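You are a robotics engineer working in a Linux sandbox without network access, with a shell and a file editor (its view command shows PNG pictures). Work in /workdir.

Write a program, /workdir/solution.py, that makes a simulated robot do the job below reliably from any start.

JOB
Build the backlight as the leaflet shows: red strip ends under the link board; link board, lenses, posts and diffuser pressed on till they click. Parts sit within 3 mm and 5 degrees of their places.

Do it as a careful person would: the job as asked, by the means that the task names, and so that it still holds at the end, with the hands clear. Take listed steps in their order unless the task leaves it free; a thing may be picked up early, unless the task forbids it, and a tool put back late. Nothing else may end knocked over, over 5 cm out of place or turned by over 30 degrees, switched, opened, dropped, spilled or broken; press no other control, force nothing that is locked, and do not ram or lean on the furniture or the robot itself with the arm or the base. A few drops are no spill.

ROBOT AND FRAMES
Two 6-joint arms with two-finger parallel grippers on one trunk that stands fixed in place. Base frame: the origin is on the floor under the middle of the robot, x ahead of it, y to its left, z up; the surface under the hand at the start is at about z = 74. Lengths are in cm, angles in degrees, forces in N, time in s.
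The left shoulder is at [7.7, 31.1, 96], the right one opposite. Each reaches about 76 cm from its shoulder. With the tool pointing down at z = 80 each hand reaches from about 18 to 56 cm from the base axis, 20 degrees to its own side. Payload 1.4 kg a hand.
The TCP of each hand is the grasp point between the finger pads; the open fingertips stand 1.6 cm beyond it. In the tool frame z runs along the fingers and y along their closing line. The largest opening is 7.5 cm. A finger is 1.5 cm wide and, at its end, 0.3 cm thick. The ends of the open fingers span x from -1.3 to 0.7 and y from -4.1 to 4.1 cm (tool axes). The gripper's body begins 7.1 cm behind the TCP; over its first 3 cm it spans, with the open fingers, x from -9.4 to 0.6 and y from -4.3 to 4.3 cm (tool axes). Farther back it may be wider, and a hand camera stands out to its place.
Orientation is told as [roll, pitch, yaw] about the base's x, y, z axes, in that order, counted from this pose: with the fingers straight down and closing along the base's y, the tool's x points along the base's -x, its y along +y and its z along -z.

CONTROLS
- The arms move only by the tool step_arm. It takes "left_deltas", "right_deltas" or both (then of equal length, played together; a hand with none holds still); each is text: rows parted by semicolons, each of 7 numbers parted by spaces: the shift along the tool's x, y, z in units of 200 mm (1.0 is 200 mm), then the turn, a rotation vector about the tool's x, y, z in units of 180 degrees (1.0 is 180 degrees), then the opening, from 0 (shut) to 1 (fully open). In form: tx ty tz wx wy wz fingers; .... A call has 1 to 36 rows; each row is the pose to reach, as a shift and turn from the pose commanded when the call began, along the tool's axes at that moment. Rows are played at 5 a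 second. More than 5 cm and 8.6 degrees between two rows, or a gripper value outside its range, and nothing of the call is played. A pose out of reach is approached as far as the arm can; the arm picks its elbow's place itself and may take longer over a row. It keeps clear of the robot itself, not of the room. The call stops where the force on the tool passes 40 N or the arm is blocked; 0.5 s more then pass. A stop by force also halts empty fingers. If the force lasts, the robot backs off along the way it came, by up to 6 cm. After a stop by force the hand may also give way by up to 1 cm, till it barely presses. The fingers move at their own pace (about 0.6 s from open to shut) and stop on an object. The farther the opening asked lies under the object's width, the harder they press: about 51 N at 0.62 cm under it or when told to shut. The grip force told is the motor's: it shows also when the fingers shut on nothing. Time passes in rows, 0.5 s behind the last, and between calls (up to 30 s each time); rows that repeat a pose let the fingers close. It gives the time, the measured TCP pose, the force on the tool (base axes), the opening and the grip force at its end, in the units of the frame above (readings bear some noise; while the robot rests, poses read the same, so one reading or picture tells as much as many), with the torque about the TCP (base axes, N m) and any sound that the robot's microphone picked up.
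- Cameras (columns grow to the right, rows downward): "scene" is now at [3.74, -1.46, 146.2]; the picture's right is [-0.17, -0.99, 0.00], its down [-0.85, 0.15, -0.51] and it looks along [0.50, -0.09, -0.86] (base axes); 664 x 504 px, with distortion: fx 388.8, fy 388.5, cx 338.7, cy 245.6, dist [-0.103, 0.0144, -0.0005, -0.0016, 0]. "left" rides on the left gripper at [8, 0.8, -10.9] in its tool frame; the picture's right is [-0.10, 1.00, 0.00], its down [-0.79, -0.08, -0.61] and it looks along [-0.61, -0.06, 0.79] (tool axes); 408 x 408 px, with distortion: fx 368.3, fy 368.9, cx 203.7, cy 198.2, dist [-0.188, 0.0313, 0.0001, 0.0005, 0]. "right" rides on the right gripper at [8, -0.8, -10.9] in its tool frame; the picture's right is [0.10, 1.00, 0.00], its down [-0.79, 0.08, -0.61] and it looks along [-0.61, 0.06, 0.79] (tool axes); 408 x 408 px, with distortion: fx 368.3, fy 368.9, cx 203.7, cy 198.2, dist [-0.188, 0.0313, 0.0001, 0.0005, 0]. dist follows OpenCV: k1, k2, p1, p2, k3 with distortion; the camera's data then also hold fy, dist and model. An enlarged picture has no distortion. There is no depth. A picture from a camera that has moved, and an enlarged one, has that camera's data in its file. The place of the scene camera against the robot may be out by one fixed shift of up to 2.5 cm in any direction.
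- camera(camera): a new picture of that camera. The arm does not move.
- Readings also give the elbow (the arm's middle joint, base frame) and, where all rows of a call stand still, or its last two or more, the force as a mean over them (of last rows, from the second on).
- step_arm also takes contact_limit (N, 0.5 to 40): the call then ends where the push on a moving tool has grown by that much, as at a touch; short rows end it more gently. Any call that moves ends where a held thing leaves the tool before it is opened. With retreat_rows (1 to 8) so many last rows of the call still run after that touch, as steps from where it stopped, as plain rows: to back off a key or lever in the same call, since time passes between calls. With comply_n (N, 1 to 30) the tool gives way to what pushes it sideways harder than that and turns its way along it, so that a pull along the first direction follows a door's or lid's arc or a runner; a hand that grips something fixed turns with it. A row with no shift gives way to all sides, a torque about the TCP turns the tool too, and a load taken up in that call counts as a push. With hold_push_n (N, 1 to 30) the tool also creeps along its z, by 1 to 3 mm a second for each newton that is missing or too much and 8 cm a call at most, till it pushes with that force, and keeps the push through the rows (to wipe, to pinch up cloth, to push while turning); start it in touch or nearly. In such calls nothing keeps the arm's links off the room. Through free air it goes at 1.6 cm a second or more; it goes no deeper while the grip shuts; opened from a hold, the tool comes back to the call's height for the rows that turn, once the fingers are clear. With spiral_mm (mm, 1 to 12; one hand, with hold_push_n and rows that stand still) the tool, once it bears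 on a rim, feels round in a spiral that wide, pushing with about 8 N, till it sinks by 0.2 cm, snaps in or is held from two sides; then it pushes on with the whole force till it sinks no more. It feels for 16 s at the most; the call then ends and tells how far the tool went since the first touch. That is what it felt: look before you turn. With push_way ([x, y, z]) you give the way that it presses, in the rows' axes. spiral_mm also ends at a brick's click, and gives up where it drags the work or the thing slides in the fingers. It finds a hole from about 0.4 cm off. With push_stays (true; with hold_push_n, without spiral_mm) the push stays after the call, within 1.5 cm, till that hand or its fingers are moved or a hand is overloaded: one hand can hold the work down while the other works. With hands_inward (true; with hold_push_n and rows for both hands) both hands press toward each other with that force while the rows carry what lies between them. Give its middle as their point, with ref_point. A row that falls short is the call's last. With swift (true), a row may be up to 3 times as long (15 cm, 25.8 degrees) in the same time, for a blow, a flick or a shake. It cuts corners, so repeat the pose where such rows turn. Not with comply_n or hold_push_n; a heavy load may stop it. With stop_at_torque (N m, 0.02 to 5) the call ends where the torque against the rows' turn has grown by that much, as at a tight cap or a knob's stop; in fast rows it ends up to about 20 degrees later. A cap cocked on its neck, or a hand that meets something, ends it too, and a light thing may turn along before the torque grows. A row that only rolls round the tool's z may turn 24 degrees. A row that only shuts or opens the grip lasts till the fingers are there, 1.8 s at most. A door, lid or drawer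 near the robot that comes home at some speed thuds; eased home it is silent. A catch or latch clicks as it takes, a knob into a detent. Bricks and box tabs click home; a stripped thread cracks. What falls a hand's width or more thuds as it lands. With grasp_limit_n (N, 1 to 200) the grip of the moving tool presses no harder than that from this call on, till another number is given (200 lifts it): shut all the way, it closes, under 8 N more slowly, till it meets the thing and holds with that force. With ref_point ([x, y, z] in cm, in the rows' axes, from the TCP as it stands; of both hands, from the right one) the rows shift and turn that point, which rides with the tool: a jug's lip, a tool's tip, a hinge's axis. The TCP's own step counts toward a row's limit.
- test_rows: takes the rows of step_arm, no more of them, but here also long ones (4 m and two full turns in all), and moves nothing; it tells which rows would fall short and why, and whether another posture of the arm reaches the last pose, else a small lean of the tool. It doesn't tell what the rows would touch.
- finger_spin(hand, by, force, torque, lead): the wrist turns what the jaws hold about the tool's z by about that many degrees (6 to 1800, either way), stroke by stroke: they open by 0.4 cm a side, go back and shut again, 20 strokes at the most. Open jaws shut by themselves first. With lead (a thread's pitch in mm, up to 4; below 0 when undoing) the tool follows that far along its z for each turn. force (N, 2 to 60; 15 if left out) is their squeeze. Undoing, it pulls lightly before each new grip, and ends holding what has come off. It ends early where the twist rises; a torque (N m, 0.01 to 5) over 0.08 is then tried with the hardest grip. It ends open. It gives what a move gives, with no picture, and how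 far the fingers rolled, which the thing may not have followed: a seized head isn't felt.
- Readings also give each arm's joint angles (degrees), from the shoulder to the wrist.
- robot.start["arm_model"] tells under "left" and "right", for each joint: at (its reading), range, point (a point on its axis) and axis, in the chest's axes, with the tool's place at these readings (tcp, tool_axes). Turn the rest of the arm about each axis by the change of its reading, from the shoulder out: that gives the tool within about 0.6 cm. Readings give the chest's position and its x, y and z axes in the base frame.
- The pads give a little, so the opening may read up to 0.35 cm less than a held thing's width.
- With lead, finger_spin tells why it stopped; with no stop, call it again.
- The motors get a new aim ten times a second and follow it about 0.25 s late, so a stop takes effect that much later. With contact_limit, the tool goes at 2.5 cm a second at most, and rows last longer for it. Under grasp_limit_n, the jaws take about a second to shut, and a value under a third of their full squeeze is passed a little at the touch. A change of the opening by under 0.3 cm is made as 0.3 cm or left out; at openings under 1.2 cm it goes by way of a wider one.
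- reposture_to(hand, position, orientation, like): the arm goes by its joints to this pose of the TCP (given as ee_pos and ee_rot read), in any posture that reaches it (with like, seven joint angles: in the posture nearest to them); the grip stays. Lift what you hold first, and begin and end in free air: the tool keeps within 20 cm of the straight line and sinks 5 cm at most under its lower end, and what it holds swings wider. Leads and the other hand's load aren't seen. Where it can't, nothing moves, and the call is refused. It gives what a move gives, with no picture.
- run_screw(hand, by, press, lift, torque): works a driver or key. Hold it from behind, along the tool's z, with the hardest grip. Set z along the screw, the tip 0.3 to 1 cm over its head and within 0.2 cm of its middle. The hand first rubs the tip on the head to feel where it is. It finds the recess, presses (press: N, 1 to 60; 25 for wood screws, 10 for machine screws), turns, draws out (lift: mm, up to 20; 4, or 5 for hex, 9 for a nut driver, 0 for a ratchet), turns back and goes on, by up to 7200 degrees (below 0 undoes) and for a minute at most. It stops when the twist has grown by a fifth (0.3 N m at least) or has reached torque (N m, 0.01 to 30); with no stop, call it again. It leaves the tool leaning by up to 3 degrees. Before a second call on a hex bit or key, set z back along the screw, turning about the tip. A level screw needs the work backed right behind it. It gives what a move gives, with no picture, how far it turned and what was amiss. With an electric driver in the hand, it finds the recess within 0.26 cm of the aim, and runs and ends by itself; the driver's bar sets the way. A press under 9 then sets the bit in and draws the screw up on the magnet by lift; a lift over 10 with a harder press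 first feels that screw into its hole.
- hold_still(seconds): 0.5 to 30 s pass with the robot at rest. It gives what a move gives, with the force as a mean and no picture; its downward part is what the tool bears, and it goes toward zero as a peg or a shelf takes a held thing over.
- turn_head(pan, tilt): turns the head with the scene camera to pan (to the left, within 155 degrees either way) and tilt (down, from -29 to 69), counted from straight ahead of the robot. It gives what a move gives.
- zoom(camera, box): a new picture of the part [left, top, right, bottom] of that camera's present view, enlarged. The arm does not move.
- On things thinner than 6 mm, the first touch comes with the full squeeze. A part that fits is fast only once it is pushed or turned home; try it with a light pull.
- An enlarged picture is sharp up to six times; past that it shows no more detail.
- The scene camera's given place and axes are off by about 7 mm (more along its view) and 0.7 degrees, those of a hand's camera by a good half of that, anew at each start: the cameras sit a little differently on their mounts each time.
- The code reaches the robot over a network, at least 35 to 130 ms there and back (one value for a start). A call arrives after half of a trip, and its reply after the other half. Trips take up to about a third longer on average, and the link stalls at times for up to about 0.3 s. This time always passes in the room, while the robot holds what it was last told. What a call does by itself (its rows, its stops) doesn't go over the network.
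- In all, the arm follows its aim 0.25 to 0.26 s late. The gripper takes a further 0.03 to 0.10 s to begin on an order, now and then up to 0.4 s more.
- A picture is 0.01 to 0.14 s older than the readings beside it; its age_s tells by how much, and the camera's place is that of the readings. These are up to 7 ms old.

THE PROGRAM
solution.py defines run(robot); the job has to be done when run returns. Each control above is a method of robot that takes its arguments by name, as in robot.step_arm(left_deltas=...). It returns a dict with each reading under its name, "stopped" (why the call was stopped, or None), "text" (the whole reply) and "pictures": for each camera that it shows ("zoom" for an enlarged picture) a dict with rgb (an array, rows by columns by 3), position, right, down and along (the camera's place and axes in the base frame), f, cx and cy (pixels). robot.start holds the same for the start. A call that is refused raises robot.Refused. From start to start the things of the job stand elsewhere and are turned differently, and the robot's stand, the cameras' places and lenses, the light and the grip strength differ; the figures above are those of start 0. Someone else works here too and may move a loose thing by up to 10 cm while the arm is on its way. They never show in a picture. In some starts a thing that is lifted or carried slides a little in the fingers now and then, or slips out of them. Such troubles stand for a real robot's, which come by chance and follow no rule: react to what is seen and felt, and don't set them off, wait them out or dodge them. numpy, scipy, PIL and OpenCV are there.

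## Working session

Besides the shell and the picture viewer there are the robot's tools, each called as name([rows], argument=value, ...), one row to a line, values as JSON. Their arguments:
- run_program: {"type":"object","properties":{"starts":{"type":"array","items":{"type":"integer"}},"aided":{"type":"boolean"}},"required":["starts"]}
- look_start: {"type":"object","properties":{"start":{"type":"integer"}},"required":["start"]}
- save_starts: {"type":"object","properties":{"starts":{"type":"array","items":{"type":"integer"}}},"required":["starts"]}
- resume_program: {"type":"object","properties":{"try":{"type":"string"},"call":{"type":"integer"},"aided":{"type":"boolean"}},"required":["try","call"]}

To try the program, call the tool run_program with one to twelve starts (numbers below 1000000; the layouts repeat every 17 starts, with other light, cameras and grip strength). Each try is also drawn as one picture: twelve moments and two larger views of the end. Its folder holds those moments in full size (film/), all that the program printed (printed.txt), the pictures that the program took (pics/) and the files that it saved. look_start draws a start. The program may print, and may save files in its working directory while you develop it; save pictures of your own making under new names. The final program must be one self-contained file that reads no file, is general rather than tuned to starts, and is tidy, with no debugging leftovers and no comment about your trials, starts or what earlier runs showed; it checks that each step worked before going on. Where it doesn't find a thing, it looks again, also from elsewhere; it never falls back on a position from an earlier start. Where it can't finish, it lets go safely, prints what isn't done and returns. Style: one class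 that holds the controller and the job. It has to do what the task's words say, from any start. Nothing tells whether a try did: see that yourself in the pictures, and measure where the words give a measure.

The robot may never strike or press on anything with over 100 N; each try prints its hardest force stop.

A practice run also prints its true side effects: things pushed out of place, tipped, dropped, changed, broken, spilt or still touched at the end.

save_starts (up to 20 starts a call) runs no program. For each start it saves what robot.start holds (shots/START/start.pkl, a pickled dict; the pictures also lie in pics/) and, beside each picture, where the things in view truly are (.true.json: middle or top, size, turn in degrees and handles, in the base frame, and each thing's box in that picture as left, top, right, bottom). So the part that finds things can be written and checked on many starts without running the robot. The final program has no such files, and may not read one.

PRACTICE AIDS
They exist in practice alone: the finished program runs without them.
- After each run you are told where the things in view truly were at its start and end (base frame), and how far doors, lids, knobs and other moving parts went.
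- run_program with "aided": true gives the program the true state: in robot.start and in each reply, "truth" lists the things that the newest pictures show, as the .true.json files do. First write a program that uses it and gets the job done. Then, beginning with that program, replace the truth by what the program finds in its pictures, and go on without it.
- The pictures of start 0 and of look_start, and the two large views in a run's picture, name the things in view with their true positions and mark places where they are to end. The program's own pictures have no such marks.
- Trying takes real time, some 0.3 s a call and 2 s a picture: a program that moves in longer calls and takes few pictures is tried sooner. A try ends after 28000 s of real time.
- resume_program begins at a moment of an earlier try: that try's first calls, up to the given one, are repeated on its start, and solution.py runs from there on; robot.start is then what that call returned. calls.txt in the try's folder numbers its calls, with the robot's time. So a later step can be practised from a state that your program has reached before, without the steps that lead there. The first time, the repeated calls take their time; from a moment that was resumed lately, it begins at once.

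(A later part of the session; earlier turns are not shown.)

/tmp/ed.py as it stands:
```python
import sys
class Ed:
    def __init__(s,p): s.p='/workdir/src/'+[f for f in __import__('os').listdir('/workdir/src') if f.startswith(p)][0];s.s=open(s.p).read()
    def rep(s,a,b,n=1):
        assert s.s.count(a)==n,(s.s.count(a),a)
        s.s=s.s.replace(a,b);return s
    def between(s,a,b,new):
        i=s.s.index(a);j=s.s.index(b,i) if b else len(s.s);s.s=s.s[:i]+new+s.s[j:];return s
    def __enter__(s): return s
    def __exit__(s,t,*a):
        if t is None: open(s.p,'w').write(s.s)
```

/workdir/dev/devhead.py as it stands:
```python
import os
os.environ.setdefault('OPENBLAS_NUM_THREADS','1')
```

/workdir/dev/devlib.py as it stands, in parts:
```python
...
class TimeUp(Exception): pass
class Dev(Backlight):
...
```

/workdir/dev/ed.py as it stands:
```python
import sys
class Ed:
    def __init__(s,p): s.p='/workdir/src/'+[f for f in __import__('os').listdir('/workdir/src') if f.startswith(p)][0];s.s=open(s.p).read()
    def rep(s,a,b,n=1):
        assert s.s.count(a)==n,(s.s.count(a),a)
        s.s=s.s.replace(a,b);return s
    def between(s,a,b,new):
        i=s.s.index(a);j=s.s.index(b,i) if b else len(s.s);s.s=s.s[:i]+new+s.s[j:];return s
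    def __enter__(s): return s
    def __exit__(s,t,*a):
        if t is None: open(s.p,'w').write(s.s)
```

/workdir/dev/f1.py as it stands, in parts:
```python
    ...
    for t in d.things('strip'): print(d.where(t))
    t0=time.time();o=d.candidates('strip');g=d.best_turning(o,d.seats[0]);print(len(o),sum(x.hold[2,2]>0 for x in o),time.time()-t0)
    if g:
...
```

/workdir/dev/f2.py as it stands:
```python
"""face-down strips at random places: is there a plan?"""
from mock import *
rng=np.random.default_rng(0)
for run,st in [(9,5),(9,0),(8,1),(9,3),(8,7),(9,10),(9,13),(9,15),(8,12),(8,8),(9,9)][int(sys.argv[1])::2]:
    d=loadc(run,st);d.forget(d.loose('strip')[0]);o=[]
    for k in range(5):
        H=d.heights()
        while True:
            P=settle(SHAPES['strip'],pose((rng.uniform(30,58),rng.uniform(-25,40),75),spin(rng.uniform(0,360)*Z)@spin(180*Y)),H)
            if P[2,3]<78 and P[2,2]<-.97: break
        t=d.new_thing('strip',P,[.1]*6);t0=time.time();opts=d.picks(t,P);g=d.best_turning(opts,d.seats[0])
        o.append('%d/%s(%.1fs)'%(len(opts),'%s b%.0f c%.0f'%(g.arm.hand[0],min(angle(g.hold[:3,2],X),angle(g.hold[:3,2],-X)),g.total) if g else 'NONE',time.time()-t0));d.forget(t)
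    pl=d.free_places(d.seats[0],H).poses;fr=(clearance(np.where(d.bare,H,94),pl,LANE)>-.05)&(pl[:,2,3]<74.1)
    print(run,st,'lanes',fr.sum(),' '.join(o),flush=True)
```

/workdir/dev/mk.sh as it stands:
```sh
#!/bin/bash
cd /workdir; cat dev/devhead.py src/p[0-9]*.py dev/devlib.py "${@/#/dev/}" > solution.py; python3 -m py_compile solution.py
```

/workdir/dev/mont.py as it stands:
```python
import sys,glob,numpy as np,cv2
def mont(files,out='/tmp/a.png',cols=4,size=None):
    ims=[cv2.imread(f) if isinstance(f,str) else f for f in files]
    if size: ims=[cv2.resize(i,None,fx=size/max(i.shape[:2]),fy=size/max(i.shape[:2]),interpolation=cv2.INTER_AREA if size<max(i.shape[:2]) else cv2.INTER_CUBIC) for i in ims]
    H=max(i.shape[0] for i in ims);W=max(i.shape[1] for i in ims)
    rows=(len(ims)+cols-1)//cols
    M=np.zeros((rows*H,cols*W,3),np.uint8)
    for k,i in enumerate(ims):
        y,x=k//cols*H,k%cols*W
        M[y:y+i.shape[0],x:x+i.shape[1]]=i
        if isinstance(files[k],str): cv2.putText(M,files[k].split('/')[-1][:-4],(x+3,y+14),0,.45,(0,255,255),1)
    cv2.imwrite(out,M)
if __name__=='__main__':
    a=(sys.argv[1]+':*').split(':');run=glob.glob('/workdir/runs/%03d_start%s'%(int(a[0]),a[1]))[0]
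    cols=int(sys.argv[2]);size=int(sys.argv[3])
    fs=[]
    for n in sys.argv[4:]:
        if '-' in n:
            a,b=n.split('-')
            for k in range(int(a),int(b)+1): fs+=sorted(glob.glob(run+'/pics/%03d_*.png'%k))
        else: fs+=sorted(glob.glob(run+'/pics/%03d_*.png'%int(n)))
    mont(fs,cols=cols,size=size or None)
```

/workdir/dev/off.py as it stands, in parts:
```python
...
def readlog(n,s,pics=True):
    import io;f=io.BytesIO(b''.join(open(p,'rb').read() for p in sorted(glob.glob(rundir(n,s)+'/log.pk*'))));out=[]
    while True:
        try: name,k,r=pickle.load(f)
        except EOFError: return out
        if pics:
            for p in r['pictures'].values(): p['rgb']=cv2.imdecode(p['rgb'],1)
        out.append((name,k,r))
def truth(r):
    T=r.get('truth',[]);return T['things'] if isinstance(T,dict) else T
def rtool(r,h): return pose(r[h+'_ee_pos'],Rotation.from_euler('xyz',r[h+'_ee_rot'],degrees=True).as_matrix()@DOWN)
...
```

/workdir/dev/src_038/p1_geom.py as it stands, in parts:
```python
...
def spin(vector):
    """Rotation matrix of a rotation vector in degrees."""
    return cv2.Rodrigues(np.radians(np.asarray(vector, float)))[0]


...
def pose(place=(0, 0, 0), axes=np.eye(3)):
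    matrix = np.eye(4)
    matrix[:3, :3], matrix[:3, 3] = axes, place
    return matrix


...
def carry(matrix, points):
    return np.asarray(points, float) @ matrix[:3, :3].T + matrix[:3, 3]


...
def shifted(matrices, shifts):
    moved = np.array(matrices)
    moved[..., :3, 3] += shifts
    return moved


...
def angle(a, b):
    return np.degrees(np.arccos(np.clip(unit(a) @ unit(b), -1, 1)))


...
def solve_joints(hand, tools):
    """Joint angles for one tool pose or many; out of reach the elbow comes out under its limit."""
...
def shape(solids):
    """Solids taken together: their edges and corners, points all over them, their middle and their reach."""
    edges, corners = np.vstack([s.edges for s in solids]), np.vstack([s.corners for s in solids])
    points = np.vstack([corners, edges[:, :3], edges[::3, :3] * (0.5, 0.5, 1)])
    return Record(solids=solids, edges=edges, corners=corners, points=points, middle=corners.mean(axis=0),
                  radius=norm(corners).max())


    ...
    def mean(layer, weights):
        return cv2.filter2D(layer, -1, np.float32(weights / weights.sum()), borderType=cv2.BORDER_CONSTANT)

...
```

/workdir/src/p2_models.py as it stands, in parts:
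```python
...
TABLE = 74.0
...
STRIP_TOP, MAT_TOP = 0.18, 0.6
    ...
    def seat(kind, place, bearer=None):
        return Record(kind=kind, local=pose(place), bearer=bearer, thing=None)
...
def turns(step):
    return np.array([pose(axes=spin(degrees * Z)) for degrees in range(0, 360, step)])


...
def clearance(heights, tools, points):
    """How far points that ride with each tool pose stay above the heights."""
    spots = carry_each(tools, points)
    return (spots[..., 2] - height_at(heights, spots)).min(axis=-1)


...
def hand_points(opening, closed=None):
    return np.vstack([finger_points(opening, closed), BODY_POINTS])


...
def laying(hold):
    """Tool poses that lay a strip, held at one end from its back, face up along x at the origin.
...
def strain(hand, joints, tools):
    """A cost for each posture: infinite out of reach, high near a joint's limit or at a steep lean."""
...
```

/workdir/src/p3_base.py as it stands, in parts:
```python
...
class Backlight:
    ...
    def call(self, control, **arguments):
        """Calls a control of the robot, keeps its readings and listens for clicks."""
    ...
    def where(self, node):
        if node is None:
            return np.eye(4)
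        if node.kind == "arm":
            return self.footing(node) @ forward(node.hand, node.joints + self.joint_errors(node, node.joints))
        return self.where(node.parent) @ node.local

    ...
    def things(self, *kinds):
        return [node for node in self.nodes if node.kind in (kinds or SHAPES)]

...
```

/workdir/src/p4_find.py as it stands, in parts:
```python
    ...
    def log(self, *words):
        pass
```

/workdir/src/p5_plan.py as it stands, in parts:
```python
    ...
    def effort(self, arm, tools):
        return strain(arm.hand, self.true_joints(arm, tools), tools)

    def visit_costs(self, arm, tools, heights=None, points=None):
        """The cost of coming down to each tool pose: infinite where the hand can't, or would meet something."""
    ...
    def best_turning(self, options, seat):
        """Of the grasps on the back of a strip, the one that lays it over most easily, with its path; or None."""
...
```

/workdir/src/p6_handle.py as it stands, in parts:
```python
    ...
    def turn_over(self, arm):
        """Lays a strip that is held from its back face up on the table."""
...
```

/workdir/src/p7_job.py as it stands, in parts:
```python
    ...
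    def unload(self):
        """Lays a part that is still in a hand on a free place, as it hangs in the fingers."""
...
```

```bash
cd /workdir/dev; export PYTHONPATH=$PYTHONPATH:.; cat > /tmp/e4.py <<'EOF'
from ed import Ed
with Ed('p2') as e:
    e.between('LANE = np.array','\n\n\ndef laying','''# The room that it takes to lay a strip over: its trailing end needs the bare table, the rest may come onto the mat.
LANE = np.array([(x, y, MAT_TOP * (x < 10)) for x in np.arange(-12.5, 18, 0.7) for y in (-1.8, -0.6, 0.6, 1.8)])''')
with Ed('p5') as e:
    e.between('    def best_turning','    def drag_length','''    def best_turning(self, options):
        """Of the grasps on the back of a strip, the one that lays it over most easily; its path may be None."""
        options = [grasp for grasp in options if grasp.thing.kind == "strip" and grasp.hold[2, 2] > 0]
        if not options:
            return None
        heights = options[0].heights
        middles = np.array([pose((x, y, TABLE)) for x in range(28, 59, 3) for y in range(-51, 52, 3)])
        lanes = (middles[:, None] @ turns(15)).reshape(-1, 4, 4)
        lanes = lanes[clearance(np.where(self.bare, heights, TABLE + 20), lanes, LANE) > -0.05]
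        for grasp in options:
            paths = lanes[:, None] @ laying(grasp.hold)
            paths = paths[np.argsort(self.effort(grasp.arm, paths).sum(axis=1))[:20]]
            costs = [100] + [self.visit_costs(grasp.arm, path, heights, hand_points(3)).mean() for path in paths]
            grasp.total, grasp.path = grasp.effort + min(costs), [None, *paths][np.argmin(costs)]
        return min(options, key=lambda grasp: grasp.total)

''')
with Ed('p7') as e:
    e.rep('''            if self.best_turning([grasp], seat):
                return self.turn_over(arm)
''','''            if self.best_turning([grasp]):
                return self.unload() if grasp.path is None else self.turn_over(arm)
''')
    e.rep("self.best_turning(options, seat) or","self.best_turning(options) or")
EOF
python3 /tmp/e4.py; sed -i 's/best_turning(opts,d.seats\[0\])/best_turning(opts)/' f2.py;  sed -i 's/best_turning(o,d.seats\[0\])/best_turning(o)/' f1.py
python3 f2.py 0 > /tmp/o1 2>&1 & python3 f2.py 1 > /tmp/o2 2>&1; wait; cat /tmp/o1 /tmp/o2
```

```text
9 5 lanes 677 50/l b48 c11(1.3s) 39/l b60 c11(1.0s) 48/l b54 c11(1.1s) 28/l b54 c11(0.8s) 9/r b54 c14(0.4s)
8 1 lanes 445 34/l b72 c12(0.8s) 64/l b84 c18(1.4s) 90/l b60 c11(1.9s) 18/r b66 c103(0.5s) 39/r b54 c11(1.0s)
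8 7 lanes 244 76/r b54 c13(1.7s) 45/l b54 c16(1.0s) 94/r b54 c12(2.2s) 113/l b54 c12(2.6s) 92/l b60 c10(1.9s)
9 13 lanes 139 30/l b90 c16(0.7s) 55/r b60 c11(1.3s) 43/r b60 c12(0.8s) 71/r b48 c9(1.6s) 26/l b66 c11(0.7s)
8 12 lanes 123 78/l b72 c11(1.7s) 44/l b60 c16(1.0s) 93/l b48 c11(2.0s) 63/r b48 c10(1.4s) 26/l b54 c11(0.6s)
9 9 lanes 88 1/l b66 c103(0.2s) 72/l b54 c11(1.5s) 50/l b48 c14(1.2s) 29/l b54 c12(0.6s) 32/l b78 c12(0.7s)
9 0 lanes 178 39/l b60 c10(0.6s) 28/l b36 c13(0.4s) 77/r b48 c10(1.0s) 35/l b72 c11(0.5s) 87/l b60 c10(1.0s)
9 3 lanes 389 49/l b48 c10(0.7s) 78/r b48 c10(1.2s) 48/l b54 c11(0.9s) 105/l b54 c11(1.6s) 38/l b84 c100(0.6s)
9 10 lanes 248 72/r b42 c10(1.3s) 35/l b60 c10(0.8s) 35/l b78 c13(0.8s) 44/l b90 c15(0.7s) 64/l b54 c12(0.9s)
9 15 lanes 370 103/l b60 c11(1.3s) 27/l b54 c12(0.4s) 7/l b60 c102(0.2s) 96/r b54 c13(1.3s) 48/l b72 c13(0.7s)
8 8 lanes 217 98/l b54 c12(1.4s) 39/l b72 c13(0.6s) 36/l b84 c100(0.7s) 71/r b78 c18(1.6s) 98/r b48 c10(2.4s)
```

```bash
cd /workdir/dev; cat > xres4.py <<'EOF'

_gb=Dev.get_bearings
def gb(s):
    for a in s.arms.values(): a.aim_known=False
    _gb(s)
Dev.get_bearings=gb
_fill=Dev.fill
def fill(s,seat):
    if seat.kind==STOP: raise TimeUp()
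    _fill(s,seat)
Dev.fill=fill;STOP='board'
_play=Dev.play
def play(s,arm,path):
    watch=getattr(s,'turning',False) and not arm.grasp and arm.opening==0
    if watch: s.call('camera',camera='scene');s.call('camera',camera=arm.hand)
    try: _play(s,arm,path)
    finally:
        if watch: s.call('camera',camera='scene');s.call('camera',camera=arm.hand);s.log('LAID',s.reply[arm.hand+'_ft_force'],s.reply[arm.hand+'_width'],s.where(arm)[:3,3],[t for t in s.robot.truth if 'strip' in t['name']])
Dev.play=play
_to=Dev.turn_over
def to(s,arm):
    s.log('TURN',arm.hand,arm.grasp.total,[T[:3,3] for T in arm.grasp.path]);s.turning=True
    try: _to(s,arm)
    finally: s.turning=False
Dev.turn_over=to
Dev.limit=600
EOF
bash mk.sh xres4.py
```

```text
(no output)
```

resume_program(try="038_start140", call=44, aided=true)

```text
start 140: the program ran to its end; ended at 409 s after 179 calls; force stops 0; side effects: none; picture: runs/039_start140/film.png
truly, at the start (base frame, cm): backlight pan middle [41.1, -9.6, 75.6], turned 92.0 degrees; light strip middle [34.6, 35.7, 75.6], turned -87.0 degrees; light strip middle [42.4, 25.2, 74.4], turned 95.0 degrees; link board middle [60.2, 2.5, 74.5], turned 88.0 degrees; frosted lens middle [55.7, 41.3, 74.5], turned 27.0 degrees; frosted lens middle [47.3, 45.3, 74.5], turned -82.0 degrees; frosted lens middle [54.6, 7.8, 74.5], turned 43.0 degrees; frosted lens middle [39.9, 8.7, 74.5], turned -152.0 degrees; frosted lens middle [64.6, 9.1, 74.5], turned -121.0 degrees; frosted lens middle [47.0, 17.5, 75.1], turned 179.0 degrees; frosted lens middle [30.5, 12.5, 74.5], turned 120.0 degrees; frosted lens middle [45.6, 9.8, 74.5], turned 164.0 degrees; support post middle [54.6, 31.1, 75.2], turned 6.0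 degrees; support post middle [29.5, 7.5, 74.6], turned 137.0 degrees; support post middle [69.4, 33.3, 74.6], turned -94.0 degrees; framed diffuser middle [50.6, -38.0, 75.0], turned -8.0 degrees
truly, at the end (base frame, cm): backlight pan middle [41.1, -9.6, 75.6], turned 92.0 degrees; light strip middle [36.8, -9.8, 75.4], turned 92.0 degrees; light strip middle [45.2, -9.3, 75.4], turned 92.0 degrees; link board middle [64.3, -2.7, 74.5], turned 93.0 degrees; frosted lens middle [55.7, 41.3, 74.5], turned 27.0 degrees; frosted lens middle [47.3, 45.3, 74.5], turned -82.0 degrees; frosted lens middle [54.6, 7.8, 74.5], turned 43.0 degrees; frosted lens middle [39.9, 8.7, 74.5], turned -152.0 degrees; frosted lens middle [64.6, 9.1, 74.5], turned -121.0 degrees; frosted lens middle [47.0, 17.5, 75.1], turned 179.0 degrees; frosted lens middle [30.5, 12.5, 74.5], turned 120.0 degrees; frosted lens middle [45.6, 9.8, 74.5], turned 164.0 degrees; support post middle [54.6, 31.0, 75.2], turned -84.0 degrees; support post middle [29.5, 7.5, 74.6], turned 137.0 degrees; support post middle [69.4, 33.3, 74.6], turned -94.0 degrees; framed diffuser middle [50.6, -38.0, 75.0], turned -8.0 degrees
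filled 2 t 404.6
```

```bash
cd /workdir; ls runs/039_start140; grep -v -e guess -e peak -e blot runs/039_start140/dev.txt | cut -c1-330 | head -120
```

```text
calls.txt
dev.txt
film
film.png
log.pk
pics
printed.txt
solution.py
7 98 SURVEY moved True {}
29 165    obs False lens 69 [39.85 8.86 74.00] 0.80 49 s0
29 165    obs False lens 77 [30.43 12.61 74.00] 0.70 48 s0
29 165 SURVEY moved False {}
29 165 ==== SEAT 0 strip
29 165 pick strip left [41.59 26.77 75.33] 1.70 11.82 1.80 [-10.53 -0.00 -1.13] 18.18 False
36 177 at grasp [0.01 -0.01 -0.00 -0.05 -0.07 -0.03]
36 177   target err [0.31 -0.01 0.10] tilt 180/180
37 179 width 1.71 [0.00 -0.01 0.00 0.07 0.00 0.06]
39 180 hold ((1.00 30 0) (1.00 31 0)) [0.05 -0.00 -0.06 0.03 -0.30 -0.09]
39 180   true err [0.26 -0.03 0.08] tilt 180/180
39 180 TURN left 11.77 ([61.11 -17.38 92.99] [59.06 -13.83 91.29] [57.22 -10.64 89.11] [55.63 -7.89 86.50] [54.33 -5.63 83.52] [53.32 -3.89 80.26] [52.63 -2.70 76.82])
45 195 LAID (0.00 -0.10 1.20) 1.71 [57.38 -10.60 94.89] ({'name': 'light strip', 'centre': [60.5, -14.6, 85.0], 'size': [23.0, 1.8, 0.7], 'yaw': -46.0, 'tilt': 72, 'foot_top_z': [74.0, 96.1]} {'name': 'light strip', 'centre': [42.4, 25.2, 74.4], 'size': [23.0, 1.8, 0.7], 'yaw': 95.0, 'tilt': 0, 'foot_top_z': [74.0, 74.7]})
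45 195 NOTE the left arm stopped: stopped in row 36 (left hand): the arm was blocked; the commanded pose is now the measured one
55 204    obs False lens 61 [45.65 9.92 74.00] 0.72 50 s0
55 204    obs False lens 88 [39.94 8.78 74.00] 0.78 49 s0
55 204    obs False lens 96 [30.53 12.54 74.00] 0.73 48 s0
55 204 SURVEY moved False {}
55 204 pick strip left [58.60 -7.44 74.61] 4.58 12.70 1.80 [-9.51 -0.00 -1.27] 35.47 False
57 216    obs False board 26 [60.32 2.54 74.01] 0.00 192 s0
59 218    obs False board 26 [60.31 2.55 74.01] 0.00 32 s0
61 220    obs False board 26 [60.31 2.54 74.01] 0.00 29 s0
62 221 at grasp [0.08 0.07 -0.02 0.03 -0.17 -0.00]
62 221   target err [0.04 -0.07 0.03] tilt 180/179
63 222 width 1.69 [0.02 0.11 0.01 -0.12 -0.07 0.09]
65 224 hold ((1.00 103 3) (1.00 103 2)) [0.06 -0.01 -0.02 -0.26 -0.51 -0.32]
65 224   true err [-0.05 -0.10 0.05] tilt 179/179
65 224 TURN left 12.79 ([43.01 42.52 91.89] [43.01 38.72 90.20] [43.01 35.31 88.06] [43.01 32.35 85.52] [43.01 29.91 82.66] [43.01 28.01 79.55] [43.01 26.69 76.30])
71 237 LAID (-0.90 0.30 2.00) 1.69 [42.93 27.87 77.49] ({'name': 'light strip', 'centre': [43.0, 38.2, 76.1], 'size': [23.0, 1.8, 0.7], 'yaw': 89.0, 'tilt': 9, 'foot_top_z': [74.0, 78.3]} {'name': 'light strip', 'centre': [42.4, 25.2, 74.4], 'size': [23.0, 1.8, 0.7], 'yaw': 95.0, 'tilt': 0, 'foot_top_z': [74.0, 74.7]} {'name': '
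80 244    obs False board 26 [60.32 2.57 74.01] 0.00 188 s0
80 244    obs False lens 106 [45.65 9.93 74.00] 0.73 49 s0
80 244    obs False lens 122 [30.52 12.54 74.00] 0.73 48 s0
80 244 SURVEY moved False {}
80 244 pick strip left [42.48 25.32 74.02] 3.56 4.76 1.80 [0.13 0.01 1.73] 11.91 True
82 265    obs False strip 19 [42.49 25.31 74.02] 0.59 162 s3
82 265    obs False strip 19 [42.49 25.31 74.02] 0.59 162 s0
82 265 NOTE the strip does not lie as it did
91 285    obs False lens 114 [39.94 8.78 74.00] 0.79 49 s0
91 285    obs False lens 137 [45.66 9.92 73.99] 0.70 50 s0
91 285    obs False lens 145 [30.54 12.54 73.98] 0.75 49 s0
91 285 SURVEY moved False {}
91 285 pick strip left [43.25 38.18 74.23] 5.08 6.23 1.80 [1.55 0.05 1.67] 9.55 True
93 298    obs False strip 283 [42.45 25.22 74.45] 0.22 147 s3
93 298    obs False rack 15 [34.31 27.46 74.02] 0.59 75 s2
95 299    obs False strip 283 [42.44 25.21 74.45] 0.20 50 s7
97 301    obs False strip 283 [42.44 25.21 74.45] 0.20 42 s4
98 302 at grasp [-0.12 0.12 -0.03 -0.02 -0.03 0.24]
99 304   target err [0.40 -0.05 0.08] tilt 6/5
100 305 width 1.68 [0.14 -0.12 -0.01 -0.05 0.03 -0.18]
102 307 hold ((0.89 146 1) (0.89 146 1)) [0.13 -0.06 0.01 -0.47 0.05 -0.06]
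102 307   true err [0.32 0.04 0.09] tilt 6/4
102 307 holding 1.27 None
104 311 hold ((0.98 145 0) (0.98 145 0)) [-0.00 -0.01 0.01 -0.45 0.01 0.05]
104 311   true err [0.05 0.03 0.03] tilt 0/2
104 311 seat ((pan 0.98 139 1))
106 313 hold ((0.99 145 0) (0.99 145 0)) [-0.00 -0.01 0.00 -0.29 -0.03 0.04]
106 313   true err [-0.02 -0.07 0.08] tilt 1/2
106 313 seat ((pan 0.99 99 3))
108 315 hold ((0.99 145 0) (0.99 145 0)) [0.00 -0.01 -0.00 -0.23 0.01 0.03]
108 315   true err [0.02 0.05 -0.01] tilt 1/2
108 315 seat ((pan 0.99 91 1))
108 315 miss 0.40 [-0.03 0.18 0.00 0.30 0.30 0.19]
110 316 hold ((0.99 146 0) (0.99 145 0)) [0.00 -0.01 -0.00 -0.22 0.01 0.04]
110 316   true err [0.06 -0.06 0.10] tilt 1/2
110 316 seat ((pan 0.99 85 1))
110 316 miss 0.17 [0.12 -0.08 0.00 -0.25 0.33 -0.01]
112 317 hold ((0.99 146 0) (0.99 145 0)) [0.00 -0.01 -0.00 -0.20 0.02 0.03]
112 317   true err [0.07 0.00 0.04] tilt 1/2
112 317 seat ((pan 0.99 86 1))
112 317 miss 0.14 [-0.05 0.09 0.00 0.14 0.97 -0.10]
115 321 hold ((0.99 145 0) (0.99 144 0)) [-0.00 -0.01 -0.00 -0.20 0.00 0.05]
115 321   true err [-0.06 -0.04 0.01] tilt 1/2
115 321 seat ((pan 0.99 97 1))
115 321 miss 0.90 [0.14 0.04 0.00 -0.23 0.29 0.22]
117 322 hold ((0.99 145 0) (0.99 144 0)) [0.00 -0.00 0.00 -0.13 0.02 0.02]
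117 322   true err [0.04 -0.09 0.03] tilt 1/1
117 322 seat ((pan 0.99 88 1))
117 322 miss 0.52 [0.17 0.04 0.00 -0.36 0.19 0.23]
119 323 hold ((0.99 145 0) (0.99 144 0)) [-0.00 -0.00 0.00 -0.10 -0.02 0.01]
119 323   true err [0.03 -0.06 0.06] tilt 1/2
119 323 seat ((pan 1.00 89 0))
119 323 miss 0.45 [-0.13 0.03 0.00 -0.35 0.76 -0.12]
120 325 down [0.33 -0.13 0.53 0.03 -1.16 0.15]
121 325 hold ((0.99 145 0) (0.99 145 0)) [-0.00 -0.00 0.00 -0.05 0.01 0.01]
121 325   true err [0.03 -0.12 0.03] tilt 1/1
121 325 seat ((pan 1.00 76 4))
121 325 seen down [0.35 -0.11 0.56 0.06 -1.23 0.20]
122 327 down [-0.05 0.05 0.48 0.20 -0.01 0.05]
123 327 hold ((0.99 146 0) (0.99 145 0)) [-0.00 -0.00 0.00 -0.06 -0.01 0.01]
123 327   true err [-0.04 -0.03 0.09] tilt 0/0
123 327 seat ((pan 1.00 76 1))
123 327 seen down [-0.01 0.05 0.48 0.17 -0.13 0.07]
124 328 down [-0.07 0.04 0.43 0.15 0.06 0.06]
125 328 hold ((0.99 145 0) (0.99 145 0)) [0.00 -0.00 0.00 -0.03 -0.01 0.01]
125 328   true err [0.03 -0.04 0.04] tilt 0/0
125 328 seat ((pan 1.00 76 1))
125 328 seen down [-0.06 0.04 0.42 0.14 0.02 0.06]
126 330 down [-0.02 -0.14 0.06 -0.16 0.12 0.04]
127 330 hold ((0.99 139 0) (0.99 139 0)) [0.00 -0.00 -0.00 -0.05 -0.11 0.02]
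127 330   true err [0.09 -0.11 0.07] tilt 0/0
127 330 seat ((pan 0.96 95 3))
127 330 seen down [-0.04 -0.09 0.02 -0.17 0.12 0.06]
128 332 pushed [-0.07 -0.04 -0.13 0.07 0.26 0.02]
132 337 check True 0.08 [-0.05 0.04 0.03 -0.00 0.12 0.02]
132 337 ==== SEAT 1 strip
132 337 pick strip right [42.44 25.22 74.45] 12.23 13.60 1.28 [-10.76 -0.18 1.94] 39.95 False
136 349    obs False strip 283 [42.43 25.24 74.45] 0.40 105 s2
136 349    obs False strip 283 [42.43 25.24 74.45] 0.47 103 s6
136 349 NOTE the strip does not lie as it did
138 354 pick strip left [40.74 25.04 74.92] 12.08 29.85 1.28 [-10.76 0.62 1.90] 12.53 False
141 364    obs False strip 311 [40.74 25.05 74.92] 0.27 132 s12
141 364    obs False strip 311 [40.74 25.05 74.92] 0.76 132 s43
141 364 NOTE the strip does not lie as it did
143 369 pick strip left [42.14 25.31 74.01] 3.54 5.77 1.80 [3.21 0.00 1.74] 18.00 True
145 373    obs False rack 15 [34.29 27.49 74.02] 0.55 92 s2
150 378 at grasp [0.03 -0.03 0.01 0.01 0.11 -0.05]
151 380   target err [0.31 -0.06 0.00] tilt 0/0
152 381 width 1.67 [-0.06 0.06 -0.03 0.03 -0.04 0.07]
154 383 hold ((0.99 199 1) (0.98 199 0)) [-0.09 0.00 0.01 -0.07 -0.04 -0.24]
154 383   true err [0.36 -0.14 0.02] tilt 0/0
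```

View /workdir/runs/039_start140/film.png

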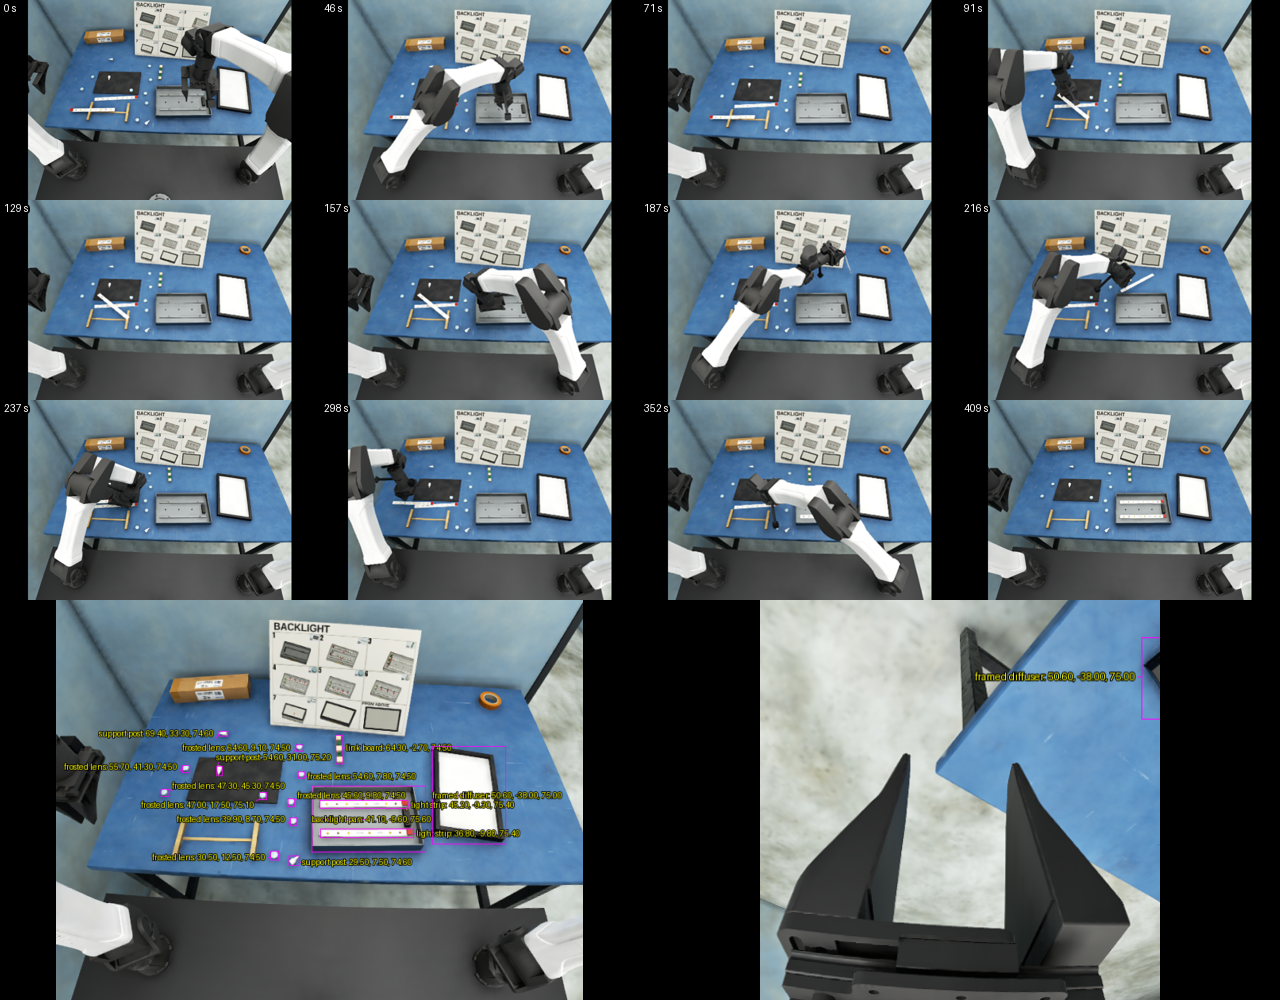

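```bash
cd /workdir/dev; export PYTHONPATH=$PYTHONPATH:.; cat > f4.py <<'EOF'
from off import *
L=readlog(int(sys.argv[1]),140);ims=[]
for a,b in eval(sys.argv[2]):
  for i in range(a,b):
    n,k,r=L[i]
    if n=='step_arm':
        (key,txt),=k.items();h=key[:-7];T=rtool(r,h);rows=txt.split(';')
        print(i,len(rows),rows[-1],'|',T[:3,3],'elev %.0f'%(90-angle(T[:3,2],Z)),r[h+'_ft_force'],r[h+'_moment'],r[h+'_width'],solve_joints(h,T),r['stopped'])
    for c,p in r['pictures'].items():
        if n=='camera':
            im=p['rgb'][...,::-1];ims.append(cv2.resize(im,(int(im.shape[1]*440/im.shape[0]),440)));print(i,c,[(t['centre'],t['tilt']) for t in truth(r) if 'strip' in t['name']])
cv2.imwrite('/tmp/a.png',np.vstack([np.hstack(ims[i:i+4]) for i in range(0,len(ims)-3,4)]))
EOF
python3 f4.py 39 "[(40,48),(66,74)]"
```

```text
40 26 1.948473 -1.987441 -0.055452 0.490729 -0.377227 0.528286 0.000000 | [ 60.69 -17.77  94.88] elev 11 [-1.7, 1.0, 0.5] [-0.04, -0.02, 0.0] 1.69 [ 35.48  69.25  60.17 -51.54  66.68   8.2 ] None
41 scene [([64.1, -22.8, 85.4], 62), ([42.4, 25.2, 74.4], 0)]
42 left [([64.1, -22.8, 85.4], 62), ([42.4, 25.2, 74.4], 0)]
43 36 0.536165 0.052870 -0.887088 -0.014152 0.332032 0.004414 0.000000 | [ 57.26 -10.84  95.47] elev -22 [0.0, -0.1, 1.2] [0.01, -0.04, 0.0] 1.71 [ 33.19  47.32  68.26  -1.37  64.33 -15.84] stopped in row 36 (left hand): the arm was blocked; the commanded pose is now the measured one
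44 scene [([60.5, -14.6, 85.0], 72), ([42.4, 25.2, 74.4], 0)]
45 left [([60.5, -14.6, 85.0], 72), ([42.4, 25.2, 74.4], 0)]
46 4 0.000000 0.000000 0.000000 0.000000 0.000000 0.000000 0.334667 | [ 57.07 -10.66  95.07] elev -23 [-0.9, 1.0, 0.1] [-0.04, -0.02, -0.05] 2.51 [ 33.24  47.32  68.17  -0.    64.68 -15.97] None
47 4 0.000000 0.000000 0.000000 0.000000 0.000000 0.000000 0.705333 | [ 17.61 -55.44  99.8 ] elev -89 [0.0, -0.2, 0.4] [-0.01, 0.0, 0.01] 5.29 [-64.65  10.13  89.23  79.32  90.2   -4.45] None
66 23 1.281671 0.868607 -1.641924 -0.116570 0.636942 0.221855 0.000000 | [42.63 42.24 92.61] elev -8 [-0.2, -0.9, 0.3] [-0.01, 0.02, 0.03] 1.69 [  7.48  52.5   91.21  80.07 169.06 -43.43] None
67 scene [([42.9, 47.9, 84.8], 63), ([42.4, 25.2, 74.4], 0), ([34.3, 27.4, 74.6], 0)]
68 left [([42.9, 47.9, 84.8], 63), ([42.4, 25.2, 74.4], 0), ([34.3, 27.4, 74.6], 0)]
69 31 -0.889850 -0.026178 -0.681052 0.011772 -0.292327 -0.001120 0.000000 | [42.49 27.68 77.52] elev -55 [-0.9, 0.3, 2.0] [0.42, 0.01, 0.0] 1.69 [ 22.89  51.38  93.73  49.76 121.86 -61.28] None
70 scene [([43.0, 38.2, 76.1], 9), ([42.4, 25.2, 74.4], 0), ([34.3, 27.4, 74.6], 0)]
71 left [([43.0, 38.2, 76.1], 9), ([42.4, 25.2, 74.4], 0), ([34.3, 27.4, 74.6], 0)]
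72 4 0.000000 0.000000 0.000000 0.000000 0.000000 0.000000 0.385333 | [42.62 26.85 76.59] elev -59 [0.1, 0.1, 0.1] [0.0, 0.02, -0.02] 2.9 [ 22.78  51.35  93.75  47.85 118.23 -61.56] None
73 6 0.139644 0.025962 -0.238854 -0.005630 0.001305 -0.004515 0.385333 | [42.59 26.92 81.11] elev -59 [-1.0, 1.0, -0.5] [-0.04, -0.01, -0.01] 2.9 [ 22.71  45.27  92.91  54.93 118.26 -61.64] None
```

View /tmp/a.png

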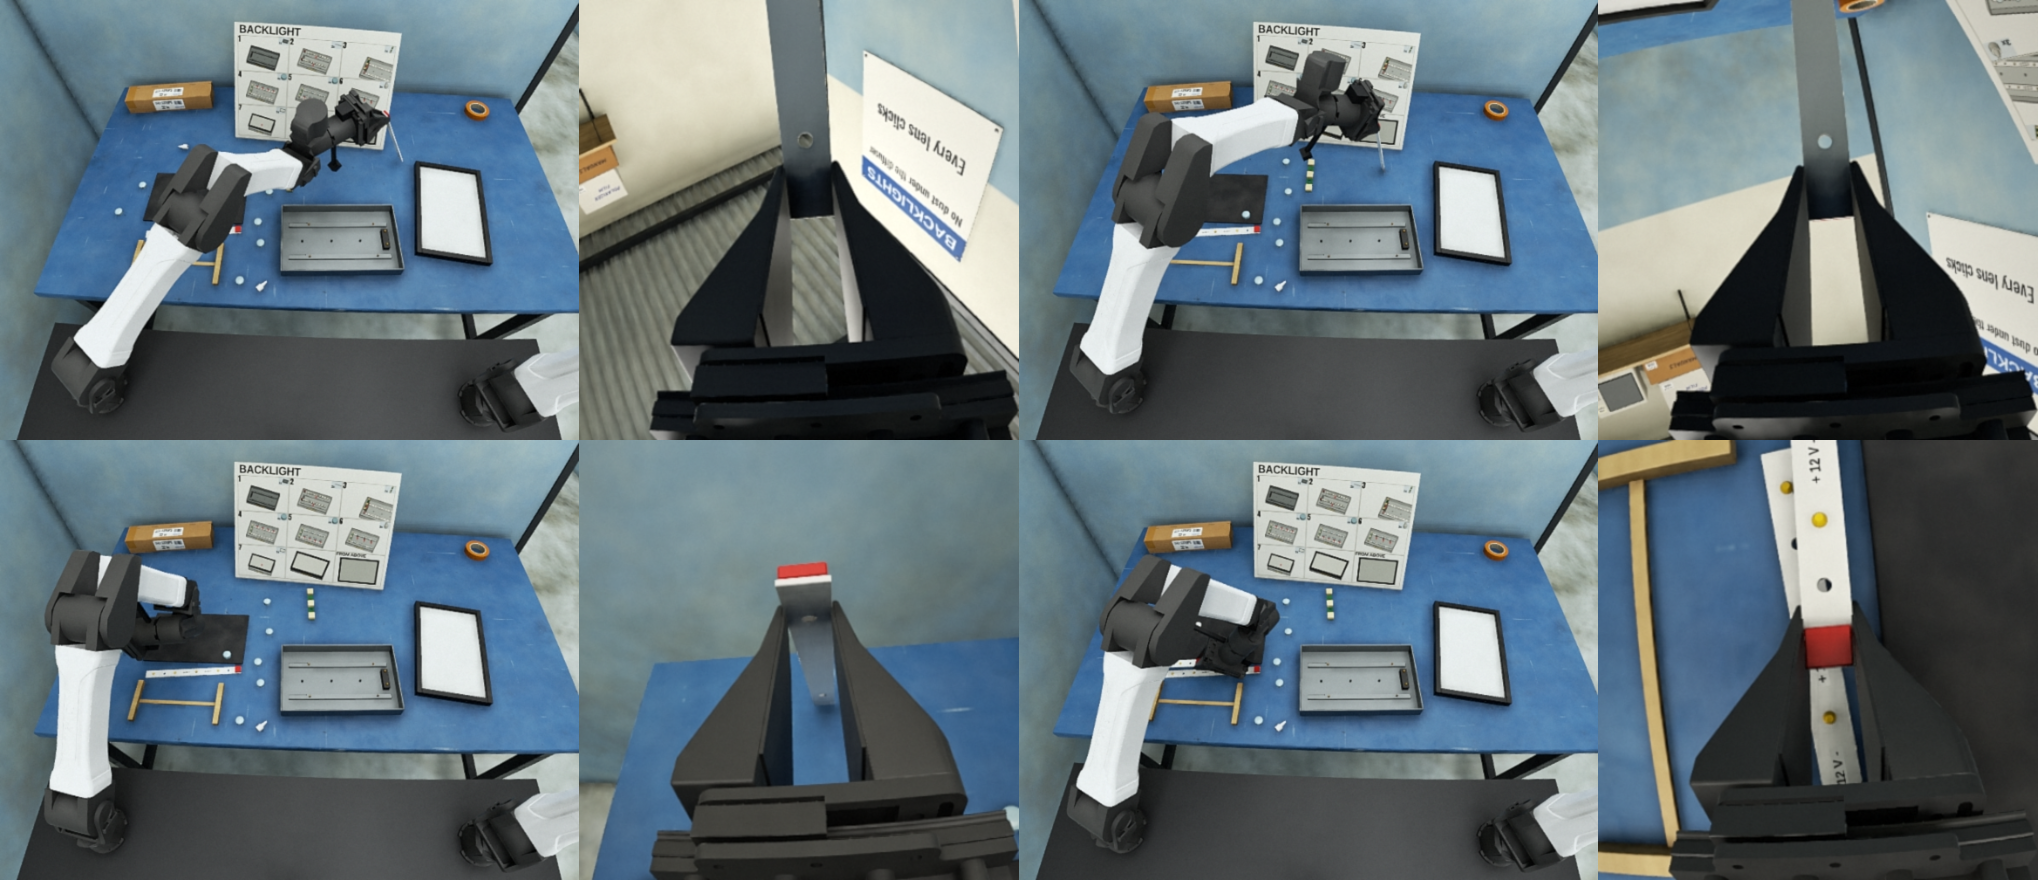

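```bash
cd /workdir/dev; export PYTHONPATH=$PYTHONPATH:.; cat > /tmp/e5.py <<'EOF'
from ed import Ed
with Ed('p2') as e:
    e.between('def laying(hold):','def strain(','''def laying(hold):
    """Tool poses that lay a strip, held at one end from its back, face up along x at the origin.

    It is stood on its other end, which then trails along the lane, so that it pivots between the pads.
    The hand turns late, or the strip would get steeper and jam on the table.
    """
    grip = pose(axes=spin(180 * (hold[0, 3] > 0) * Z)) @ hold
    pinch, turn = carry(grip, 1.3 * Z), angle(grip[:3, 2], X) + 2
    return np.array([pose((11.5 + 6 * (1 - part) ** 2, 0, 0), spin((58 - 54 * part) * Y))
                     @ pose(pinch - 11.5 * X, spin((54 * part + turn * part ** 2) * Y)) @ shifted(grip, -pinch)
                     for part in np.linspace(0, 1, 8)])


''')
    e.rep('''def beds(kind, places, heights):''','''def table_or_mat(heights):
    return abs(abs(heights - TABLE - MAT_TOP / 2) - MAT_TOP / 2) < 0.1


def beds(kind, places, heights):''')
    e.rep('''(abs(abs(level - TABLE - MAT_TOP / 2) - MAT_TOP / 2) < 0.1)''','''table_or_mat(level)''')
with Ed('p5') as e:
    e.rep('''lanes[clearance(np.where(self.bare, heights, TABLE + 20), lanes, LANE) > -0.05]''','''lanes[clearance(np.where(self.bare & table_or_mat(heights), heights, TABLE + 20), lanes, LANE) > -0.1]''')
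EOF
python3 /tmp/e5.py; python3 f2.py 0 > /tmp/o1 2>&1 & python3 f2.py 1 > /tmp/o2 2>&1; wait; cat /tmp/o1 /tmp/o2
cp xres4.py xres5.py; cat >> xres5.py <<'EOF'
_sv=Dev.survey
def sv(s):
    r=_sv(s);s.log('STRIPS',[(s.where(t)[:3,3],s.where(t)[2,2]) for t in s.things('strip')],[(t['centre'],t['tilt']) for t in s.robot.truth if 'strip' in t['name']])
    if s.oriented and len(s.things('strip'))==2 and all(s.where(t)[2,2]>0 for t in s.things('strip')): raise TimeUp()
    return r
Dev.survey=sv
EOF
bash mk.sh xres5.py
```

```text
9 5 lanes 677 50/r b36 c13(1.3s) 39/l b60 c14(0.9s) 48/l b48 c14(1.2s) 28/l b42 c14(0.7s) 9/r b84 c103(0.4s)
8 1 lanes 445 34/l b72 c17(0.8s) 64/r b90 c100(1.0s) 90/l b48 c13(1.3s) 18/r b66 c103(0.4s) 39/r b48 c14(0.8s)
8 7 lanes 244 76/r b48 c15(1.3s) 45/l b48 c24(0.7s) 94/r b42 c15(1.5s) 113/l b42 c14(1.6s) 92/l b60 c13(1.2s)
9 13 lanes 139 30/l b84 c100(0.5s) 55/r b48 c14(0.8s) 43/r b54 c19(0.7s) 71/r b36 c11(1.1s) 26/l b66 c15(0.5s)
8 12 lanes 123 78/l b66 c15(1.2s) 44/l b48 c41(0.7s) 93/l b42 c13(1.3s) 63/r b42 c13(1.4s) 26/l b48 c14(0.7s)
9 9 lanes 88 1/l b66 c103(0.2s) 72/l b48 c14(1.5s) 50/r b48 c18(1.2s) 29/l b42 c15(0.7s) 32/l b90 c100(0.7s)
9 0 lanes 178 39/l b60 c13(1.0s) 28/l b36 c15(0.6s) 77/r b42 c12(1.7s) 35/l b72 c16(0.8s) 87/l b60 c13(1.7s)
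9 3 lanes 389 49/l b42 c12(1.3s) 78/r b36 c12(1.8s) 48/l b54 c14(1.2s) 105/l b42 c13(2.3s) 38/l b84 c100(0.9s)
9 10 lanes 248 72/r b36 c12(1.7s) 35/l b54 c13(0.8s) 35/l b72 c17(0.8s) 44/l b48 c41(1.0s) 64/r b42 c18(1.4s)
9 15 lanes 370 103/l b54 c14(2.2s) 27/l b48 c14(0.6s) 7/l b60 c102(0.3s) 96/r b48 c15(2.0s) 48/l b66 c17(1.0s)
8 8 lanes 217 98/l b48 c15(2.2s) 39/l b66 c17(0.9s) 36/l b84 c100(0.8s) 71/l b84 c101(1.5s) 98/r b42 c12(2.2s)
```

resume_program(try="038_start140", call=44, aided=true)

```text
start 140: the program ran to its end; ended at 205 s after 60 calls; force stops 0; side effects: none; picture: runs/040_start140/film.png
truly, at the start (base frame, cm): backlight pan middle [41.1, -9.6, 75.6], turned 92.0 degrees; light strip middle [34.6, 35.7, 75.6], turned -87.0 degrees; light strip middle [42.4, 25.2, 74.4], turned 95.0 degrees; link board middle [60.2, 2.5, 74.5], turned 88.0 degrees; frosted lens middle [55.7, 41.3, 74.5], turned 27.0 degrees; frosted lens middle [47.3, 45.3, 74.5], turned -82.0 degrees; frosted lens middle [54.6, 7.8, 74.5], turned 43.0 degrees; frosted lens middle [39.9, 8.7, 74.5], turned -152.0 degrees; frosted lens middle [64.6, 9.1, 74.5], turned -121.0 degrees; frosted lens middle [47.0, 17.5, 75.1], turned 179.0 degrees; frosted lens middle [30.5, 12.5, 74.5], turned 120.0 degrees; frosted lens middle [45.6, 9.8, 74.5], turned 164.0 degrees; support post middle [54.6, 31.1, 75.2], turned 6.0 degrees; support post middle [29.5, 7.5, 74.6], turned 137.0 degrees; support post middle [69.4, 33.3, 74.6], turned -94.0 degrees; framed diffuser middle [50.6, -38.0, 75.0], turned -8.0 degrees
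truly, at the end (base frame, cm): backlight pan middle [41.1, -9.6, 75.6], turned 92.0 degrees; light strip middle [60.1, -11.4, 74.4], turned 122.0 degrees; light strip middle [42.4, 25.2, 74.4], turned 95.0 degrees; link board middle [60.2, 2.5, 74.5], turned 88.0 degrees; frosted lens middle [55.7, 41.3, 74.5], turned 27.0 degrees; frosted lens middle [47.3, 45.3, 74.5], turned -82.0 degrees; frosted lens middle [54.6, 7.8, 74.5], turned 43.0 degrees; frosted lens middle [39.9, 8.7, 74.5], turned -152.0 degrees; frosted lens middle [64.6, 9.1, 74.5], turned -121.0 degrees; frosted lens middle [47.0, 17.5, 75.1], turned 179.0 degrees; frosted lens middle [30.8, 12.4, 74.5], turned 121.0 degrees; frosted lens middle [45.6, 9.8, 74.5], turned 164.0 degrees; support post middle [54.6, 31.0, 75.2], turned -84.0 degrees; support post middle [29.5, 7.5, 74.6], turned 137.0 degrees; support post middle [69.4, 33.3, 74.6], turned -94.0 degrees; framed diffuser middle [50.6, -38.0, 75.0], turned -8.0 degrees
filled 0 t 204.5
```

```bash
cd /workdir; grep -v -e guess -e peak -e blot -e 'obs False lens' runs/040_start140/dev.txt | cut -c1-330 | head -60
```

```text
7 98 SURVEY moved True {}
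7 98 STRIPS (([44.03 25.94 74.00] 1.00) ([43.26 27.32 75.32] -1.00)) (((41.60 26.60 75.00) 180) ((42.40 25.20 74.40) 0))
29 164 SURVEY moved False {}
29 164 STRIPS (([42.36 25.38 74.00] 1.00) ([41.57 26.75 75.33] -1.00)) (((41.60 26.60 75.00) 180) ((42.40 25.20 74.40) 0))
29 164 ==== SEAT 0 strip
29 164 pick strip left [41.57 26.75 75.33] 7.04 15.87 1.80 [9.19 -0.00 -1.34] 41.81 True
36 176 at grasp [-0.15 0.10 -0.02 0.04 0.16 0.12]
37 178   target err [0.32 -0.00 0.07] tilt 180/180
38 180 width 1.72 [0.05 -0.16 -0.08 0.16 0.01 0.05]
40 181 hold ((0.80 35 3) (0.85 36 2)) [0.18 0.02 -0.04 0.49 -0.28 -0.20]
40 181   true err [0.22 -0.05 0.13] tilt 179/179
40 181 TURN left 15.81 ([60.73 -13.75 91.00] [58.85 -10.51 89.43] [57.23 -7.69 87.63] [55.87 -5.34 85.63] [54.79 -3.47 83.47] [54.02 -2.14 81.17] [53.58 -1.37 78.77] [53.47 -1.18 76.29])
47 197 LAID (-2.10 2.50 0.50) 1.67 [54.58 -1.73 77.95] ({'name': 'light strip', 'centre': [60.5, -11.5, 76.7], 'size': [23.0, 1.8, 0.7], 'yaw': 121.0, 'tilt': 12, 'foot_top_z': [74.0, 79.5]} {'name': 'light strip', 'centre': [42.4, 25.2, 74.4], 'size': [23.0, 1.8, 0.7], 'yaw': 95.0, 'tilt': 0, 'foot_top_z': [74.0, 74.7]} {'name'
56 204    obs False rack 15 [34.21 27.53 73.99] 0.38 169 s11
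56 204 SURVEY moved False {}
56 204 STRIPS (([42.36 25.38 74.03] 1.00) ([60.27 -11.25 74.00] 1.00)) (((60.10 -11.40 74.40) 0) ((42.40 25.20 74.40) 0) ((33.90 27.50 74.60) 0))
56 204 TIME UP
```

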